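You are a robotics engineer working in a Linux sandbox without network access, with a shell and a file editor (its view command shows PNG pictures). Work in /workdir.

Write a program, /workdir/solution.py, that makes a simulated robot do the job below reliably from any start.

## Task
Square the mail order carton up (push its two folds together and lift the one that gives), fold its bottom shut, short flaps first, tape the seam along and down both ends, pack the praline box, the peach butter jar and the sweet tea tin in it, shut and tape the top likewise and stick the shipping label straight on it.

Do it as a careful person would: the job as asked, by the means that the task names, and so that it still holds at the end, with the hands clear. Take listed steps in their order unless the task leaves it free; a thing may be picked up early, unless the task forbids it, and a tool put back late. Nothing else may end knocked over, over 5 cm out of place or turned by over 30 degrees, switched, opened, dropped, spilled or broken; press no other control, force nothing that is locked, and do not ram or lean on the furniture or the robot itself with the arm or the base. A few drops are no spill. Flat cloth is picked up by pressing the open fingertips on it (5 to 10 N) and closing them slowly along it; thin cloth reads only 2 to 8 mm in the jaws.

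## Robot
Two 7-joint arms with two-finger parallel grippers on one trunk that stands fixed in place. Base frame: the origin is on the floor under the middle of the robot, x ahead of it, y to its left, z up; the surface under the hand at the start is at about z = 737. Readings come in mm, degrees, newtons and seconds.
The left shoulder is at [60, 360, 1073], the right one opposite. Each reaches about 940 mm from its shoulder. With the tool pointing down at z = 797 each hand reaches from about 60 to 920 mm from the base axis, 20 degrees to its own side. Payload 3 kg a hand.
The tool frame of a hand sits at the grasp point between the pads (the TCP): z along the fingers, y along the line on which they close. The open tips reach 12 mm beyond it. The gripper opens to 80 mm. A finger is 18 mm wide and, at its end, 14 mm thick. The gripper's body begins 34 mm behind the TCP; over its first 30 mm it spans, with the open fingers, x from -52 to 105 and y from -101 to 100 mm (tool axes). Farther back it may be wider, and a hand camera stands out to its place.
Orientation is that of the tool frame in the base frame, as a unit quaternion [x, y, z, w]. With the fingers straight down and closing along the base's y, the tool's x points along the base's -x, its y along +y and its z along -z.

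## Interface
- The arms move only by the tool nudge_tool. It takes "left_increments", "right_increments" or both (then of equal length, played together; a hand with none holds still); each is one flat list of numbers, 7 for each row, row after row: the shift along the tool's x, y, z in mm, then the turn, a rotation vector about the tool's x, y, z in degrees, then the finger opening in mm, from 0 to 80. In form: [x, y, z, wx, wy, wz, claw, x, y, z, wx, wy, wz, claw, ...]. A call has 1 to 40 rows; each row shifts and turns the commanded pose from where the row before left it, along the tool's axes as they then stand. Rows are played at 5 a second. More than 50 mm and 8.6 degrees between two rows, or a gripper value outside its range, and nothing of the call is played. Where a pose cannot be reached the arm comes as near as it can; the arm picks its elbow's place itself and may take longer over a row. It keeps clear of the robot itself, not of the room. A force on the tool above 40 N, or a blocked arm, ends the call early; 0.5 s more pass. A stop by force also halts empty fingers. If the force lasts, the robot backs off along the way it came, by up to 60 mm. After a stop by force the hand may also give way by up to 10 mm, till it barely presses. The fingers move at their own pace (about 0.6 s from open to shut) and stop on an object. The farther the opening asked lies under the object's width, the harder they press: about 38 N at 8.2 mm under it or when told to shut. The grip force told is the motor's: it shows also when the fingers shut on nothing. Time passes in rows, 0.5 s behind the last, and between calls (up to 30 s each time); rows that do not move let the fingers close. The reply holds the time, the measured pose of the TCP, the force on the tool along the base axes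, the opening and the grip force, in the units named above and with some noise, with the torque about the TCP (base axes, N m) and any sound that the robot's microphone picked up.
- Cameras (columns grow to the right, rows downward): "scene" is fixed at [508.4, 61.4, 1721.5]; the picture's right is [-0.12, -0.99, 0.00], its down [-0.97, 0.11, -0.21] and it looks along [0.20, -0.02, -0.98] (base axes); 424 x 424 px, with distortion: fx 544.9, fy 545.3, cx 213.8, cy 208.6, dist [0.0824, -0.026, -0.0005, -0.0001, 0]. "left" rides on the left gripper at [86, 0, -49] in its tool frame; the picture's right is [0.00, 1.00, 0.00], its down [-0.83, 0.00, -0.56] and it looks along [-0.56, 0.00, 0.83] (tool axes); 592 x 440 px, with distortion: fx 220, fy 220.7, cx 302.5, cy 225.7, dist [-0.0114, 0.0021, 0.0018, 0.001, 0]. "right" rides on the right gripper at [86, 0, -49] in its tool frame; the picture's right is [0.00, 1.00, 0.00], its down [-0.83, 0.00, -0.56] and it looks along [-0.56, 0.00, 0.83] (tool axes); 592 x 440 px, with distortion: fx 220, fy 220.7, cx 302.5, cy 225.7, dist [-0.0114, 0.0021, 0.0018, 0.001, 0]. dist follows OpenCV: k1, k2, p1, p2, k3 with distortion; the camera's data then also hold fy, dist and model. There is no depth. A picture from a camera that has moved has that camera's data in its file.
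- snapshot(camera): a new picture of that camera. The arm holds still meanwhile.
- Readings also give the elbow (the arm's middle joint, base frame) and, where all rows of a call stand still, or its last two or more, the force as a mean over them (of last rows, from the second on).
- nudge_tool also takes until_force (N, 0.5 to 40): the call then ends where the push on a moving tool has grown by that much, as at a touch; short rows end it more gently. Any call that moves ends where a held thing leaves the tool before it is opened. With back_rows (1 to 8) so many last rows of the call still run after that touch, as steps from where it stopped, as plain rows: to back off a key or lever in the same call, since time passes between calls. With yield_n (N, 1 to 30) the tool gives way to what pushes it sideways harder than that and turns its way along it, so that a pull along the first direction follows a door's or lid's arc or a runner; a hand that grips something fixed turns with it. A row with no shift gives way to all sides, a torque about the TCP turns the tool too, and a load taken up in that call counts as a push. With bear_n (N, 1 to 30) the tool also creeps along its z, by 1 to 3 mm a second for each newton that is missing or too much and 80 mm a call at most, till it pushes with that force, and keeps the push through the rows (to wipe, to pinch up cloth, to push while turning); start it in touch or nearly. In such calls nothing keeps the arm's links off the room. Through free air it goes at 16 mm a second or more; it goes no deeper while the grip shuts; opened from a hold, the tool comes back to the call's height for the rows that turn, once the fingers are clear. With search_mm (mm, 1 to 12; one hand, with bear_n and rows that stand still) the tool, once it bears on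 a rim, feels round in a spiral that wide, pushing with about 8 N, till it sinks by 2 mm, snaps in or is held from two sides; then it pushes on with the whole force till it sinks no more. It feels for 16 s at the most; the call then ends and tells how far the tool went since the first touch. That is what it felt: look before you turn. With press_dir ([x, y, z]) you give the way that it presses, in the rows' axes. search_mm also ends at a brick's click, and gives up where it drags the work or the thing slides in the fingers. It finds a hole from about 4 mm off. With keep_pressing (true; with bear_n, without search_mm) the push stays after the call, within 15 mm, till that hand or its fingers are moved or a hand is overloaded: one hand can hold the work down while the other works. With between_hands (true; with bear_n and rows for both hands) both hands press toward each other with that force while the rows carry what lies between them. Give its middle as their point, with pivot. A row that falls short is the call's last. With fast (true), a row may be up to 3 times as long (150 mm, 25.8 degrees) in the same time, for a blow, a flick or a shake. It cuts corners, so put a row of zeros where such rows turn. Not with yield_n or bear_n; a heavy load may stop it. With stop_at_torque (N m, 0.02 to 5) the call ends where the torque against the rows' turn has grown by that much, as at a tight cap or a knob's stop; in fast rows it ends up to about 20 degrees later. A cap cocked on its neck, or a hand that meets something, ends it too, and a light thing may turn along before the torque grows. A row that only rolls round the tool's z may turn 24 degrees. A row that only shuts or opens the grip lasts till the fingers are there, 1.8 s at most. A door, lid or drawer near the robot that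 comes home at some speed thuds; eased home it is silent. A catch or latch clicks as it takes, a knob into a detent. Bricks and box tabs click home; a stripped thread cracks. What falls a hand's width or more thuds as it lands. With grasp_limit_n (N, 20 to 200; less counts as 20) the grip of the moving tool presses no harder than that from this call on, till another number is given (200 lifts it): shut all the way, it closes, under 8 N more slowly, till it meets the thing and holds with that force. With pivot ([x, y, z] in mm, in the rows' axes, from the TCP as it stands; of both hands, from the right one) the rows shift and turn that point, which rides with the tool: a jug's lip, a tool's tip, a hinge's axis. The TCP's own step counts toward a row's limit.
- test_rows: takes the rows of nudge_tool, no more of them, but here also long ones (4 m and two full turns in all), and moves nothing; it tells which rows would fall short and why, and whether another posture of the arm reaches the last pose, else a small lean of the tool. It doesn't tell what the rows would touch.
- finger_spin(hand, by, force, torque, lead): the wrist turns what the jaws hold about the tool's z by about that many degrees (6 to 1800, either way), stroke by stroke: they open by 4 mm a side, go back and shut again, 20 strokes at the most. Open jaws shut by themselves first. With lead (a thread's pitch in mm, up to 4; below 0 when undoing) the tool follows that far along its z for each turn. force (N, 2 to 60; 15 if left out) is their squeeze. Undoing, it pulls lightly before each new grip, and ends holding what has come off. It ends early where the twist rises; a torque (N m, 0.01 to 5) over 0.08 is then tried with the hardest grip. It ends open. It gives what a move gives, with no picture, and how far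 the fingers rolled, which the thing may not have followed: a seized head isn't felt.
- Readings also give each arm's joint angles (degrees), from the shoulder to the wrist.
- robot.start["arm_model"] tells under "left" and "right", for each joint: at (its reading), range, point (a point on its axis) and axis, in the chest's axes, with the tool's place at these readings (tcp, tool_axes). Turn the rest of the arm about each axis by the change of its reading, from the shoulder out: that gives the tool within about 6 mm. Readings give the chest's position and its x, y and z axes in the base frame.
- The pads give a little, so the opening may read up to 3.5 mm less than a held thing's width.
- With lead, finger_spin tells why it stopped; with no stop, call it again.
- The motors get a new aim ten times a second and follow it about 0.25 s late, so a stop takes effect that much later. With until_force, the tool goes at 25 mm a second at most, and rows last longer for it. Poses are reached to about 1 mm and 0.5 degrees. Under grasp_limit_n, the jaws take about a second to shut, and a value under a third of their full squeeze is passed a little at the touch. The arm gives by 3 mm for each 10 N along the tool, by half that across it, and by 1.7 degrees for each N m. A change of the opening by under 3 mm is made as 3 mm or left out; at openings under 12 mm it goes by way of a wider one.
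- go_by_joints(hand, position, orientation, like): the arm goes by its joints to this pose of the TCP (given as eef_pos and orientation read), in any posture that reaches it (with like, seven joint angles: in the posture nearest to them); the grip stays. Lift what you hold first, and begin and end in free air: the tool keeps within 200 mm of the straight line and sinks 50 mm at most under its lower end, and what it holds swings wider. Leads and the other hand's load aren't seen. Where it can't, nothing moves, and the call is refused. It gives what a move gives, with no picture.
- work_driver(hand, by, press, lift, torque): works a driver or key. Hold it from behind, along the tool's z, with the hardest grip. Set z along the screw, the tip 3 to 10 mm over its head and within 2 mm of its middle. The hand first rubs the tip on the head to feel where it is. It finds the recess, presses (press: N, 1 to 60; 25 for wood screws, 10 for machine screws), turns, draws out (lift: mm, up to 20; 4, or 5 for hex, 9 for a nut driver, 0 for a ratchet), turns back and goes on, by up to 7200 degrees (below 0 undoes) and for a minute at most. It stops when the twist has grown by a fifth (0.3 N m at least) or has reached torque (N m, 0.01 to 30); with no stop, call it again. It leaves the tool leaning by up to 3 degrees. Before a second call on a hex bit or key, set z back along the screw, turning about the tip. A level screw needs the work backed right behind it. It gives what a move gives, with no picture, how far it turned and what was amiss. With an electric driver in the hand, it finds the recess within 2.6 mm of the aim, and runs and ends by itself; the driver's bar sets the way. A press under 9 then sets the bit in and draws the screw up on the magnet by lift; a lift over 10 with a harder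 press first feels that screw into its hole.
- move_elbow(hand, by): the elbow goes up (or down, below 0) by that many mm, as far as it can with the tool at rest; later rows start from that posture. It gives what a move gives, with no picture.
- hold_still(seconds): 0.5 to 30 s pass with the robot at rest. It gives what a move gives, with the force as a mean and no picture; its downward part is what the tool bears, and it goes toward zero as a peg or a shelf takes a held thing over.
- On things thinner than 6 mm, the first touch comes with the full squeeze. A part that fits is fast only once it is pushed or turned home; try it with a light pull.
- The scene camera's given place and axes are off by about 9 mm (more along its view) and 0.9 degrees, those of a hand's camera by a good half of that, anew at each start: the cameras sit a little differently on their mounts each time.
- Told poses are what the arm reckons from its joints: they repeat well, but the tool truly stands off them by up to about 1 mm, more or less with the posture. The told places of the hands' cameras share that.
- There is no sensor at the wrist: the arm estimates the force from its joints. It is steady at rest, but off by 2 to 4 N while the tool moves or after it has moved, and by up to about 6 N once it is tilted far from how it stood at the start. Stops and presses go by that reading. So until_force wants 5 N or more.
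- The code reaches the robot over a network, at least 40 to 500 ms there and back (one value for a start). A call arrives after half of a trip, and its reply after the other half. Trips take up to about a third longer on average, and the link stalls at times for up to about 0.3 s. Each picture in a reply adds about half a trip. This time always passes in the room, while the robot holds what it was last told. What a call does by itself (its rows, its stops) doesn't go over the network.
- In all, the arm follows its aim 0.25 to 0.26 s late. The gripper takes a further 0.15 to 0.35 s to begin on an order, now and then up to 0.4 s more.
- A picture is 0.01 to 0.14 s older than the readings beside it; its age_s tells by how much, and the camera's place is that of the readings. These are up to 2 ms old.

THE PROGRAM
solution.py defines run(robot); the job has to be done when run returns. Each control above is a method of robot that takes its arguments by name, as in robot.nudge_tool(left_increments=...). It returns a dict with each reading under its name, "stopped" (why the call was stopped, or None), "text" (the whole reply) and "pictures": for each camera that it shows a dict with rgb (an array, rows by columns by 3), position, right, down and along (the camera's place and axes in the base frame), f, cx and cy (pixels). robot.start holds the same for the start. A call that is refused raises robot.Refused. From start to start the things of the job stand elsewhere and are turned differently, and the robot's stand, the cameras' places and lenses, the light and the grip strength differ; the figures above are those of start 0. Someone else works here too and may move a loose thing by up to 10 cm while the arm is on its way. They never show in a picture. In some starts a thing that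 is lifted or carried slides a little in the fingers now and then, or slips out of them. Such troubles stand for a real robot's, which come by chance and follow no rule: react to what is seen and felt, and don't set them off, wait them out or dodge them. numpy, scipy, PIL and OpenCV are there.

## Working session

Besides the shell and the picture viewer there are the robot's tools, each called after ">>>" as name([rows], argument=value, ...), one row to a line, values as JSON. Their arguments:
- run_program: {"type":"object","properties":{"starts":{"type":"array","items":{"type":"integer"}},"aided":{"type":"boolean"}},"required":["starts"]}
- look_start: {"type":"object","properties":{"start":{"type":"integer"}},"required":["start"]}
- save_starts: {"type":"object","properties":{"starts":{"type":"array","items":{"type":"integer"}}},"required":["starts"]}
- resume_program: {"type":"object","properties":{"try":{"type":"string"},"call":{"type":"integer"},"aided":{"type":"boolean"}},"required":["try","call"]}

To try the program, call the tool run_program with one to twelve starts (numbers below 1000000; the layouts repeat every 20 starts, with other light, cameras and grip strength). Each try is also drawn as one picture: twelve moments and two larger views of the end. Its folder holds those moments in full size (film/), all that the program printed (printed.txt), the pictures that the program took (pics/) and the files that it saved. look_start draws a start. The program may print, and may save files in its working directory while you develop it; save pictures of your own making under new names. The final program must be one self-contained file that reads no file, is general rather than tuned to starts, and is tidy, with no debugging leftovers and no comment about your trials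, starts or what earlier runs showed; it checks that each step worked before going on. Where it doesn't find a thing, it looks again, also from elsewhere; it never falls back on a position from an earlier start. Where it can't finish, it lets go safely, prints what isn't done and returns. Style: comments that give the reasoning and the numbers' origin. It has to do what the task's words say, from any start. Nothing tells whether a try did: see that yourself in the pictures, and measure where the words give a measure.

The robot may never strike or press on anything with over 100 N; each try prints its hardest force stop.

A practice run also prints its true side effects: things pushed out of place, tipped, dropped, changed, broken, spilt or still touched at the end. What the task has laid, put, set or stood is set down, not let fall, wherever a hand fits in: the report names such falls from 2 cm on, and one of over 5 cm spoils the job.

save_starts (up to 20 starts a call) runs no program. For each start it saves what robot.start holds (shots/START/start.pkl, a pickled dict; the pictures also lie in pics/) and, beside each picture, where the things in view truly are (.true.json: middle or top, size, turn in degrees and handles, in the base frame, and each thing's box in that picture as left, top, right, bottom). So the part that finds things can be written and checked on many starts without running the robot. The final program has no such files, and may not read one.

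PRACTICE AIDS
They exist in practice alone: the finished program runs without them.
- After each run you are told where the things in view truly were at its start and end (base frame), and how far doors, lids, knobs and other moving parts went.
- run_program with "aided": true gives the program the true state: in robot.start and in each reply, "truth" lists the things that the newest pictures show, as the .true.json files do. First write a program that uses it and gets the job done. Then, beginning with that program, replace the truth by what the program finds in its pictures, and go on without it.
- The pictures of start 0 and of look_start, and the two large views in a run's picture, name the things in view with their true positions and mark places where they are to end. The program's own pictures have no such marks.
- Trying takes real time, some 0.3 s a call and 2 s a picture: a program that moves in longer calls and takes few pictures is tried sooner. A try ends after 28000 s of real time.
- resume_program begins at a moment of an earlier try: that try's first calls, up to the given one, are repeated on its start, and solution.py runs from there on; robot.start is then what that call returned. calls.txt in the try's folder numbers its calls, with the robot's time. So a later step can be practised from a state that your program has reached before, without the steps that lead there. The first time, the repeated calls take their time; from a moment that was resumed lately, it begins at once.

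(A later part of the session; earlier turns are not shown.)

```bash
        pinch = place.pose(grasp)
        self.move({LEFT: [pinch.moved(80 * UP - 40 * place.ex), pinch.moved(-40 * place.ex)]})
        self.move({LEFT: pinch}, 5)
        self.arms.grip(LEFT, 0)
        peeled = pinch.moved(66 * UP - 88 * place.ex).opened(0)
        self.move({LEFT: peeled}, 4)
        box = self.box
        R = axes(box.ex * cos(50) - UP * sin(50), box.ey)

        def laying(angle):
            return Pose(box(52 - 78 * cos(angle) - 28 * cos(50), -33, box.top + 78 * sin(angle) + 28 * sin(50)), R)

        self.move({LEFT: [peeled.raised(90), laying(59).raised(27)], RIGHT: self.parked(RIGHT).moved(-80 * box.ey)}, 20)
        self.label_views = self.arms.look({RIGHT: viewpoint(RIGHT, box(20, -33, box.top + 50), 80, 60, 270)}) + [self.arms.picture(LEFT)]
        self.move({LEFT: laying(59)}, 5)
        self.move({LEFT: [laying(a) for a in steps(59, 1, 5)]})
        self.arms.grip(LEFT, 14)
        self.move({LEFT: laying(1).backed(25)}, 3)

        def pressing(x):
            return tip_at(box(x, -33, box.top - 4), leaning(box, LEFT, 0))

        self.move({LEFT: pressing(0).raised(60), RIGHT: self.parked(RIGHT).moved(-80 * box.ey)})
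        self.move({LEFT: pressing(39).raised(20)})
        self.move({LEFT: [pressing(x).raised(h) for x in (39, 13, -13, -39) for h in (16, 4, 0, 0, 0, 16)]}, 9)
        self.move({LEFT: pressing(0).raised(100)})
        self.see_box()

    def turn_over_(self):
        pass


STEPS = (("find the things", "survey"),
         ("make room for the carton", "make_room"),
         ("open the carton", "open_carton"),
         ("square it up", "square_carton"),
         ("stand it up", "stand_carton_up"),
         ("fold its bottom shut", "fold_bottom"),
         ("tape the bottom", "tape"),
         ("turn it over", "turn_over"),
         ("spread the top flaps", "spread_top"),
         ("pack the goods", "pack"),
         ("fold the top shut", "fold_top"),
         ("tape the top", "tape"),
         ("stick the label on", "stick_label"))
EOF
cat > prog/dev.py <<'EOF'


# ---------------------------------------------------------------- development only
import pickle, traceback, base64, zlib, time
LOG=open('log.txt','w')
def log(*a):
    print(*[np.round(x,1).tolist() if isinstance(x,(np.ndarray,float)) else x for x in a],file=LOG,flush=True)
class Spy:
    def __init__(s,robot,n):
        s.r=robot; s.start=robot.start; s.Refused=robot.Refused; s.n=n; s.truth={}; s.hist=[]; s.job=None; s.npic=0; s.take(robot.start)
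    def take(s,r):
        s.now={t['name'].replace('mail order carton ','').replace('mail order ',''):t for t in r.get('truth',[])}; s.truth.update(s.now)
    def state(s):
        T=s.now; g=lambda k:('%.0f'%T[k]['now'] if k in T else '?')
        if not T: return ''
        o='w%s'%g('left wall')
        for e in('bottom','top'): o+=' %s[%s]'%(e[0],' '.join(g(f'{w} {e} flap') for w in('left','right','front','back')))
        if 'inside' in T: o+=' in%s y%.0f'%(np.int_(T['inside']['top']).tolist(),T['inside']['yaw'])
        return o
    def __getattr__(s,name):
        def f(**k):
            r=getattr(s.r,name)(**k); s.n+=1; s.take(r)
            st=[x for x in traceback.extract_stack()[:-1] if hasattr(Job,x.name)]
            where=f'{st[-1].name}:{st[-1].lineno}' if st else ''
            if name=='snapshot': s.npic+=1
            elif name=='test_rows':
                if any('fall short' in x for x in r): log(f'#{s.n}',where,r['text'][:200])
            else:
                o=f"#{s.n} {where} {name[:2]} t{r['time_s']:.0f} "
                for h in BOTH:
                    n=NAME[h]; o+=f"{n[0]}{np.int_(np.round(np.array(r[n+'_eef_pos'])-s.job.arms.aim[h].p)).tolist()}F{np.int_(np.round(r[n+'_contact_force'])).tolist()}w{r[n+'_grip_width']:.0f} "
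                ex={k[:28]:str(v)[:110] for k,v in r.items() if not(k.startswith(('left_','right_','chest','stopped in')) or 'joints allow' in k or k in('stops so far','text','time_s','truth','pictures','arm_model')) and v}
                log((o+s.state()).replace(', ',','),ex or '')
            s.hist.append((s.n,where,name,{k:v for k,v in r.items() if k!='pictures'}))
            return r
        return f
def run(robot):
    first,n0,state=pickle.loads(zlib.decompress(base64.b64decode(RESUME))) if RESUME else (0,0,None)
    spy=Spy(robot,n0); job=spy.job=Job(spy); shots=[]; fits=[]; stages={}
    def pk(p): return None if p is None else (type(p).__name__,{k:v for k,v in vars(p).items()})
    def unpk(d):
        if d is None: return None
        p=object.__new__(globals()[d[0]]); vars(p).update(d[1]); return p
    things=('praline','jar','tin','gun','label'); places=('flat','edge','spot','tube','box')
    if state:
        job.table_z=state['z']; job.arms.mounts=state['mounts']
        for k in places: setattr(job,k,unpk(state[k]))
        for k in things: getattr(job,k).place=unpk(state[k])
        job.on_table=[getattr(job,k) for k in state['on']]
    pic=Arms.picture
    def picture(s,hand):
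        v=pic(s,hand); v.index=len(shots)
        if not MOCK: shots.append(dict(hand=hand,tool=tuple(v.tool),mount=s.mounts[hand],call=spy.n,truth=spy.now,pic=dict(position=v.told_position,right=v.told_axes[:,0],down=v.told_axes[:,1],along=v.told_axes[:,2],f=v.focal[0],fy=v.focal[1],cx=v.middle[0],cy=v.middle[1],dist=v.dist)))
        return v
    Arms.picture=picture
    def truth_of(views):
        T={}
        for v in views: T.update(shots[v.index]['truth'])
        return T
    def wrapfit(cls,name):
        old=getattr(cls,name)
        def f(s,views,*a,**k):
            t=time.time(); p,sup=old(s,views,*a,**k); T=truth_of(views); o=''
            if cls is Carton:
                o=f"c{p.corner:.0f} {[round(x) for x in p.angles.values()]}"
                if 'inside' in T:
                    e=p.local(np.array(T['inside']['top']))[:2]; o+=f" err{np.round(e,1).tolist()} {wrap(T['inside']['yaw']-p.yaw,180):.1f}"
                    spy.now=T; o+=' '+spy.state()
                    if CHEAT and (np.linalg.norm(e)>4 or sup<.25):
                        p=Carton(Place([*T['inside']['top'][:2],p.origin[2]],wrap(T['inside']['yaw'],180)),s.hinge,s.angles.values()); o+=f' CHEAT s{sup:.2f}'; sup=1
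            elif cls is Tube:
                o=f"a{p.angle:.1f}"
                if 'carton' in T: o+=f" err{np.round(p.local(np.array(T['carton']['centre']))[:2],1).tolist()} {wrap(T['carton']['yaw']+90-p.yaw):.1f} wall {T.get('left wall',T.get('right wall',{})).get('now')}"
            nm=cls.__name__ if cls is not Shape else next((k for k in things if getattr(job,k).shape is s),'shape')
            if nm in things:
                t_=next((v for k_,v in T.items() if getattr(job,nm).name in k_),None)
                if t_: o=f"err{np.round(p.local(np.array(t_['centre']))[:2],1).tolist()} {wrap(t_['yaw']-p.yaw,90):.1f} tilt{t_['tilt']}"
            log('  FIT',nm,[v.index for v in views],p.origin,float(p.yaw),f's{sup:.2f}',o,f'{time.time()-t:.1f}s')
            fits.append(dict(kind=nm,views=[v.index for v in views],guess=pk(s) if cls is not Shape else None,args=(a,k),got=pk(p),sup=sup,stage=stage))
            return p,sup
        setattr(cls,name,f)
    if MOCK: MOCK(globals(),job)
    else: wrapfit(Carton,'fitted'); wrapfit(Tube,'fitted'); wrapfit(Shape,'find')
    try:
        for stage in range(first,min(LAST+1,len(STEPS))):
            stages[stage]=(stage,spy.n,dict(z=job.table_z,mounts=job.arms.mounts,on=[k for k in things if getattr(job,k) in job.on_table],**{k:pk(getattr(job,k)) for k in places},**{k:pk(getattr(job,k).place) for k in things}))
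            log('== STAGE',stage,STEPS[stage][1],'call',spy.n)
            getattr(job,STEPS[stage][1])()
        log('== DONE')
    except Exception as e:
        log('== FAILED',repr(e)[:200],[f'{x.name}:{x.lineno}' for x in traceback.extract_tb(e.__traceback__)][1:])
        if not MOCK:
            for h in BOTH: job.arms.picture(h)
    pickle.dump(dict(hist=spy.hist,shots=shots,fits=fits,stages=stages,mounts=job.arms.mounts),open('dev.pkl','wb'))
EOF
cat > tools/build.py <<'EOF'
"""build.py [final] [last=N] [cheat=1] [resume=RUN:STAGE]"""
import sys,glob,pickle,zlib,base64
A=dict(a.split('=') if '=' in a else (a,1) for a in sys.argv[1:])
src=''.join(open(f).read() for f in sorted(glob.glob('/workdir/prog/[0-9]*.py')))
if 'final' not in A:
    R=None
    if 'resume' in A:
        run,st=A['resume'].split(':'); s=pickle.load(open(f'/workdir/runs/{run}/dev.pkl','rb'))['stages'][int(st)]; print('resume',run,'call',s[1]); R=base64.b64encode(zlib.compress(pickle.dumps(s))).decode()
    src+=open('/workdir/prog/dev.py').read()+f"MOCK=None; LAST={A.get('last',99)}; CHEAT={A.get('cheat',0)}; RESUME={R!r}\n"
    if 'extra' in A: src+=open(A['extra']).read()
open('/workdir/solution.py','w').write(src)
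EOF
cat > tools/mock2.py <<'EOF'
"""kinematic dry run of solution.py (dev build) with ideal perception: reach and collisions"""
import sys,os,pickle,glob,numpy as np,types
sys.path.insert(0,'/workdir/tools'); os.chdir('/workdir')
from mock import Mock,ARM,Rot
from tab import truth
EDGE={0:(557.8,-22,-4.1),1:(544.7,-145,-3.5),2:(575.4,230,-3.4),3:(577.4,-55,3.2),4:(524.7,-52,4.9),5:(529.8,-97,1),6:(519.7,-54,-5.4),7:(537.2,-27,6.9),8:(532.2,46,-3.7),9:(507.3,16,1.2)}
GUN={1:(739,-444,6),2:(851,-313,-7),4:(744,-413,9),6:(774,-472,-3),15:(800,-380,5)}
if os.path.exists('tmp/edges.pkl'): e,g=pickle.load(open('tmp/edges.pkl','rb')); EDGE.update(e); GUN.update(g)
def one(n):
    os.chdir('/workdir'); st=pickle.load(open(f'shots/{n}/start.pkl','rb')); T=truth(n); out=[]; seen=set()
    src=open('solution.py').read(); os.makedirs(f'tmp/m{n}',exist_ok=True); os.chdir(f'tmp/m{n}'); G={}; exec(compile(src,'/workdir/solution.py','exec'),G)
    import traceback
    def where(): return next((f'{x.name}:{x.lineno}' for x in traceback.extract_stack()[::-1] if hasattr(G['Job'],x.name)),'')
    def note(k,v):
        if k not in seen: seen.add(k); out.append(f'{k} {v}')
    J=[]
    class M(Mock):
        def nudge_tool(s,**k):
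            rows={h:np.reshape(k.get(h+'_increments',[]),(-1,7)) for h in ARM}; job=J[0]
            for h in ARM:
                for i,r in enumerate(rows[h]):
                    assert np.linalg.norm(r[:3])<=50 and np.linalg.norm(r[3:6])<=8.6
                    p,R=s.cmd[h]; p=p+R@r[:3]; R=R@Rot.from_rotvec(np.radians(r[3:6])).as_matrix(); s.cmd[h]=(p,R); s.w[h]=r[6]
                    s.q[h],e,a=ARM[h].ik(s.q[h],p,R)
                    if e>2 or a>1: note(f'SHORT {where()} {h}',f'{e:.0f}mm {a:.0f}d q{np.int_(np.degrees(s.q[h])).tolist()}')
                    if job.gun.place is not None and p[2]<job.table_z+190:
                        P=p+G['HAND_BODY']@R.T
                        if P[:,2].min()<job.table_z+80:
                            for t in job.on_table:
                                g=min(x.gap(P) for x in t.solids())
                                if g<1: note(f'HIT {where()} {h} {t.name}',f'{g:.0f}')
                            L=job.edge.local(P)
                            if ((L[:,0]>-2)&(L[:,2]<2)).any(): note(f'TABLE {where()} {h}','')
            s.t+=max(map(len,rows.values()))*.2+.7
            return s.reply()
        def test_rows(s,**k):
            (key,rows),=k.items(); h=key.split('_')[0]; p,R=s.cmd[h]; q=s.q[h]
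            for r in np.reshape(rows,(-1,7)):
                for f in np.linspace(0,1,8)[1:]: q,e,a=ARM[h].ik(q,p+R@r[:3]*f,R@Rot.from_rotvec(np.radians(r[3:6])*f).as_matrix())
                p=p+R@r[:3]; R=R@Rot.from_rotvec(np.radians(r[3:6])).as_matrix()
                if e>2 or a>1: return {h+' hand would fall short':1,'text':'short'}
            return {}
    def hook(G,job):
        J.append(job); Place=G['Place']; z=T['praline box']['foot_top_z'][0]
        P=lambda k,d=0:Place([*T[k]['centre'][:2],z],T[k]['yaw']+d)
        if n==0: T['mail order carton']=dict(centre=[734,2],yaw=-108)
        c=P('mail order carton',90); e=EDGE.get(n,(c.origin[0]-155,c.origin[1],0))
        known={job.praline.shape:P('praline box'),job.tin.shape:P('sweet tea tin'),job.jar.shape:P('peach butter jar'),job.label.shape:P('shipping label',90),G['FLAT_CARTON']:c.shifted(0,-70),G['TABLE_EDGE']:Place([e[0],e[1],z],e[2]),
               job.gun.shape:P('red tape gun') if 'red tape gun' in T else Place([*GUN[n][:2],z],GUN[n][2])}
        def find(s,*a,**k):
            for t in job.on_table:
                if t.shape is s and t.place is not None: return t.place,1
            return known[s],1
        G['Shape'].find=find; G['calibrate']=lambda *a:job.arms.mounts
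        G['Carton'].fitted=G['Tube'].fitted=lambda s,*a:(s,1)
        G['Tube'].fitted=lambda s,*a:(G['Tube'](s,89) if s.angle>80 else s,1)
        class V:
            def tint(s,c): return None
            def sample(s,m,p): return 1.0*(p[:,1]<c.origin[1]+430)*(p[:,1]>c.origin[1]-650)
        G['Arms'].picture=lambda s,h:V()
        grip=G['Arms'].grip
        def g(s,h,w,**k):
            grip(s,h,w,**k); f=sys._getframe(1)
            if w==0 and f.f_code.co_name=='take': return f.f_locals['width']
            return w or 3.5
        G['Arms'].grip=g
        sa=G['Job'].set_aside
        def f(s,good,*a):
            p=good.place; sa(s,good,*a); out.append(f'aside {good.name[-3:]} {np.int_(good.place.origin-p.origin)[:2].tolist()} {good.place.yaw-p.yaw:.0f}')
        G['Job'].set_aside=f
        if os.path.exists('/workdir/tools/mockextra.py'): exec(open('/workdir/tools/mockextra.py').read(),dict(G=G,job=job,np=np))
    G['MOCK']=hook; m=M(st); G['run'](m); job=J[0]
    end=[l for l in open('log.txt') if l.startswith('==')][-1].strip()
    return f"L{n} spot {np.int_(job.spot.origin[:2]).tolist() if job.spot else ''} t{m.t:.0f} {end} | "+'; '.join(out).replace(', ',',')
if __name__=='__main__':
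    from multiprocessing import Pool
    for o in Pool(2).imap(one,[int(a) for a in sys.argv[1:]] or range(20)): print(o,flush=True)
EOF
export OMP_NUM_THREADS=1; python tools/build.py cheat=1; time python tools/mock2.py 1 9
```

```text
L1 spot [654, -71] t684 == DONE | aside jar [-20,-28] 0; aside box [-15,76] 0; HIT open_carton:1064 left sweet tea tin -1; HIT open_carton:1067 left sweet tea tin 0; HIT take:945 right tape gun 1; HIT take:946 right tape gun -7; HIT tape:1306 right tape gun -4; HIT tape:1314 right tape gun -1; HIT tape:1315 right tape gun -7
L9 spot [614, -101] t688 == DONE | aside tin [-97,87] 0; aside jar [8,-119] 0; HIT take:945 right tape gun 1; HIT take:946 right tape gun -7; HIT tape:1306 right tape gun -4; HIT tape:1314 right tape gun -1; HIT tape:1315 right tape gun -7
real	0m4.064s
user	0m7.468s
sys	0m0.112s
```

```bash
cd /workdir && ls && wc -l prog/* tools/* && cat prog/10_geometry.py prog/20_arms.py
```

```text
exp
pics
prog
runs
shots
solution.py
src
start0
tmp
tools
  131 prog/10_geometry.py
  150 prog/20_arms.py
  280 prog/30_vision.py
  228 prog/35_things.py
  691 prog/40_job.py
   94 prog/dev.py
   11 tools/build.py
   24 tools/dv.py
   13 tools/ikx.py
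    4 tools/last.sh
   82 tools/mock.py
   77 tools/mock2.py
   16 tools/sheet.py
   16 tools/tab.py
   24 tools/vis.py
 1841 total
import functools
import itertools
from collections import namedtuple

import cv2
import numpy as np
from scipy.optimize import least_squares, minimize
from scipy.spatial.transform import Rotation

# ======================================================================================
# Geometry (mm, degrees, newtons; base frame unless said otherwise)
# ======================================================================================

LEFT, RIGHT = 1, -1                     # a hand is named by the sign of its side
BOTH = (LEFT, RIGHT)
NAME = {LEFT: "left", RIGHT: "right"}
UP = np.array([0.0, 0.0, 1.0])


class Trouble(Exception):
    """A step did not work out; the text says what is amiss."""


class Slipped(Trouble):
    """A held thing has left the fingers."""


def cos(degrees):
    return np.cos(np.radians(degrees))


def sin(degrees):
    return np.sin(np.radians(degrees))


def unit(v):
    return np.asarray(v, float) / np.linalg.norm(v, axis=-1, keepdims=True)


def wrap(angle, period=360):
    """The equivalent angle nearest to zero."""
    return (angle + period / 2) % period - period / 2


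def heading(yaw):
    return np.array([cos(yaw), sin(yaw), 0.0])


def turn(axis, degrees):
    return Rotation.from_rotvec(unit(axis) * degrees, degrees=True).as_matrix()


def axes(z, x):
    """The tool orientation with the fingers along z and the camera on the side of x."""
    z = unit(z)
    x = unit(x - z * (x @ z))
    return np.column_stack([x, np.cross(z, x), z])


def steps(start, end, most):
    """Even steps from start to end, both included, none longer than most."""
    return np.linspace(start, end, int(np.ceil(abs(end - start) / most)) + 1)


class Pose(namedtuple("Pose", "p R opening", defaults=[None])):
    """A TCP position and orientation, with the finger opening (None leaves it as it is)."""

    def moved(self, shift):
        return self._replace(p=self.p + shift)

    def raised(self, height):
        return self.moved(height * UP)

    def backed(self, distance):
        return self.moved(-distance * self.R[:, 2])

    def opened(self, opening):
        return self._replace(opening=opening)


class Place:
    """A level frame on the table. Calling it turns local coordinates into a base point."""

    def __init__(self, origin, yaw):
        self.origin, self.yaw = np.array(origin, float), float(yaw)
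        self.ex, self.ey = heading(yaw), heading(yaw + 90)
        self.R = np.column_stack([self.ex, self.ey, UP])

    def __call__(self, x, y, z):
        return self.origin + self.R @ [x, y, z]

    def local(self, points):
        return (points - self.origin) @ self.R

    def shifted(self, x, y, yaw=0):
        return Place(self(x, y, 0), self.yaw + yaw)

    def pose(self, local):
        return Pose(self(*local.p), self.R @ local.R, local.opening)


class Block(namedtuple("Block", "centre R half")):
    """A cuboid: an obstacle for the hands and for the line of sight."""

    def posed(self, origin, R):
        return Block(origin + R @ self.centre, R @ self.R, self.half)

    def gap(self, points):
        """The least distance of the points from the block; negative if one is inside."""
        beyond = abs((points - self.centre) @ self.R) - self.half
        return (np.linalg.norm(np.maximum(beyond, 0), axis=-1) + np.minimum(beyond.max(-1), 0)).min(-1)

    def hides(self, points, eye):
        start, ray = (points - self.centre) @ self.R, (eye - points) @ self.R + 1e-9
        a, b = ((s * (self.half - 0.3) - start) / ray for s in BOTH)    # its own edges stay visible
        return np.maximum(np.minimum(a, b).max(-1), 0) < np.maximum(a, b).min(-1)

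    def edges(self):
        corners = np.array(list(itertools.product(BOTH, repeat=3)))
        return [self.centre + np.array(pair) * self.half @ self.R.T
                for pair in itertools.combinations(corners, 2) if np.sum(pair[0] != pair[1]) == 1]

    def skin(self):
        """Points on its surface, about 12 mm apart."""
        grid = np.array(list(itertools.product(*(steps(-1, 1, 12 / h) for h in self.half))))
        return self.centre + grid[abs(grid).max(1) == 1] * self.half @ self.R.T


def block(xs, ys, zs):
    low, high = np.sort(np.array([xs, ys, zs], float)).T
    return Block((low + high) / 2, np.eye(3), (high - low) / 2)


# ======================================================================================
# The arms
# ======================================================================================

TIP = 12                                # the fingertips reach this far beyond the TCP
FINGER_HALF = 8.75                      # half a finger's width at its tip
CAMERA = np.array([86.0, 0.0, -49.0])   # a hand camera's place in its tool frame ...
CAMERA_SLANT = 34.2                     # ... and the angle between its view and the fingers

# The hand's body in the tool frame: palm, its wider back, wrist, plug, camera and its bracket.
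HAND_BODY = np.vstack([part.skin() for part in (
    block((-21, 21), (-101, 101), (-34, -55)), block((-31, 31), (-101, 101), (-55, -110)),
    block((-48, 48), (-48, 48), (-110, -200)), block((-52, -28), (-18, 18), (-48, -88)),
    block((72, 108), (-20, 20), (-44, -80)), block((28, 72), (-15, 15), (-60, -100)))])


def hand_points(pose):
    """Points on the surface of a hand in this pose."""
    half = pose.opening / 2
    fingers = [block((-10, 10), (s * half, s * (half + thickness)), zs).skin()
               for s in BOTH for thickness, zs in ((18, (-5, TIP)), (26, (-34, -5)))]
    return pose.p + np.vstack([HAND_BODY, *fingers]) @ pose.R.T


def tip_at(point, R, opening=0, edge=0):
    """The pose that brings the fingertips to a point: their middle (edge 0), their edge on the
    camera's side (1) or their other edge (-1)."""
    return Pose(point - R @ [edge * FINGER_HALF, 0, TIP], R, opening)


def leaning(place, hand, lean, pitch=0, camera=1):
    """Fingers down, the wrist leaning to the hand's own side (lean) and toward the robot
    (pitch); the camera is on the outer side (1) or on the inner one (-1)."""
    side = hand * place.ey
    return turn(place.ey, -pitch) @ axes(-UP * cos(lean) - side * sin(lean), camera * side)


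def viewpoint(hand, target, azimuth, slant, distance):
    """The pose from which the hand's camera looks at the target. The azimuth of the camera runs
    from straight ahead (0) over the hand's own side to the robot (180); slant is off vertical."""
    out, tilt = heading(hand * azimuth), slant - CAMERA_SLANT
    R = axes(-UP * cos(tilt) - out * sin(tilt), out)
    return Pose(target + distance * (UP * cos(slant) + out * sin(slant)) - R @ CAMERA, R, 80)


class Arms:
    """Moves the hands through absolute poses, and keeps the newest readings."""

    def __init__(self, robot):
        self.robot, self.reply = robot, robot.start
        self.aim = {hand: self.pose(hand).opened(80) for hand in BOTH}     # the commanded poses
        self.mounts = {hand: np.zeros(6) for hand in BOTH}
        self.heard = ""

    def read(self, hand, reading):
        return np.array(self.reply[f"{NAME[hand]}_{reading}"], float)

    def pose(self, hand):
        return Pose(self.read(hand, "eef_pos"), Rotation.from_quat(self.read(hand, "orientation")).as_matrix(),
                    float(self.read(hand, "grip_width")))

    def call(self, control, **arguments):
        self.reply = getattr(self.robot, control)(**arguments)
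        self.heard += str(self.reply.get("heard") or "")

    def resync(self, hands=BOTH):
        """Count further moves from where the hands really are."""
        for hand in hands:
            self.aim[hand] = self.pose(hand).opened(self.aim[hand].opening)

    def rows(self, paths, step, spin):
        """The rows that lead the hands through their paths in step, and the aims they end at."""
        paths = {hand: [path] if isinstance(path, Pose) else path for hand, path in paths.items()}
        rows, aim = {hand: [] for hand in paths}, dict(self.aim)
        for i in range(max(map(len, paths.values()))):
            goals = {hand: path[min(i, len(path) - 1)] for hand, path in paths.items()}
            legs = {hand: (goal.p - aim[hand].p, Rotation.from_matrix(aim[hand].R.T @ goal.R).as_rotvec(degrees=True))
                    for hand, goal in goals.items()}
            n = int(max(max(np.linalg.norm(d) / step, np.linalg.norm(w) / spin) for d, w in legs.values()) - 1e-6) + 1
            for hand, (shift, spun) in legs.items():
                R, opening = aim[hand].R, aim[hand].opening if goals[hand].opening is None else goals[hand].opening
                for _ in range(n):
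                    rows[hand].append([*(shift @ R / n), *(spun / n), opening])
                    R = R @ Rotation.from_rotvec(spun / n, degrees=True).as_matrix()
                aim[hand] = goals[hand].opened(opening)
        return {f"{NAME[hand]}_increments": np.array(r, float) for hand, r in rows.items()}, aim

    def move(self, paths, step=40, spin=8, **options):
        """Lead each hand through its pose or list of poses, by at most step mm and spin degrees
        a row (0.2 s). With until_force, tell whether something was touched."""
        rows, self.aim = self.rows(paths, step, spin)
        self.heard = ""
        for first in range(0, max(map(len, rows.values())), 40):
            self.call("nudge_tool", **{key: r[first:first + 40].ravel().tolist() for key, r in rows.items()}, **options)
            short = [hand for hand in paths if any(key.startswith(f"{NAME[hand]} hand out of reach") for key in self.reply)]
            stopped = self.reply["stopped"]
            if stopped:
                self.resync()                   # a stop drops the commands of both hands
                if "left the tool" in stopped:
                    raise Slipped(stopped)
                if "until_force" in options:
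                    return True
                raise Trouble(stopped)
            if short:
                self.resync(short)
                raise Trouble(f"the {NAME[short[0]]} hand cannot get there")
        return False

    def reaches(self, hand, path):
        rows, _ = self.rows({hand: path}, 1000, 90)
        answer = self.robot.test_rows(**{key: r.ravel().tolist() for key, r in rows.items()})
        return not any("fall short" in key for key in answer)

    def grip(self, hand, opening, **options):
        """Open or shut the fingers; gives the width at which they stop."""
        self.move({hand: [self.aim[hand].opened(opening)] * 3}, **options)
        return self.pose(hand).opening

    def wait(self, seconds):
        self.call("hold_still", seconds=seconds)

    def settle(self, hands):
        """Let free hands come to rest, so that pictures are sharp and aims are true."""
        self.wait(0.5)
        self.resync(hands)

    def mend_posture(self, hand):
        """The elbow wanders off over many moves until joints meet their limits; bring it back."""
        joints = self.read(hand, "joint angles")
        if abs(joints[2] - 5) > 25:
            aim, like = self.aim[hand], [10, 20, 5, 100, -10, 60, joints[6]]
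            try:
                self.call("go_by_joints", hand=NAME[hand], position=aim.p.tolist(), like=[float(q) for q in like],
                          orientation=Rotation.from_matrix(aim.R).as_quat().tolist())
            except self.robot.Refused:
                pass

    def picture(self, hand):
        picture = self.robot.snapshot(camera=NAME[hand])["pictures"][NAME[hand]]
        return View(picture, hand, self.pose(hand), self.mounts[hand])

    def look(self, paths):
        """Bring free hands to their viewpoints and take a picture with each."""
        self.move(paths, 48, 8.4)
        for hand in paths:
            self.mend_posture(hand)
        self.settle(paths)
        return [self.picture(hand) for hand in paths]
```

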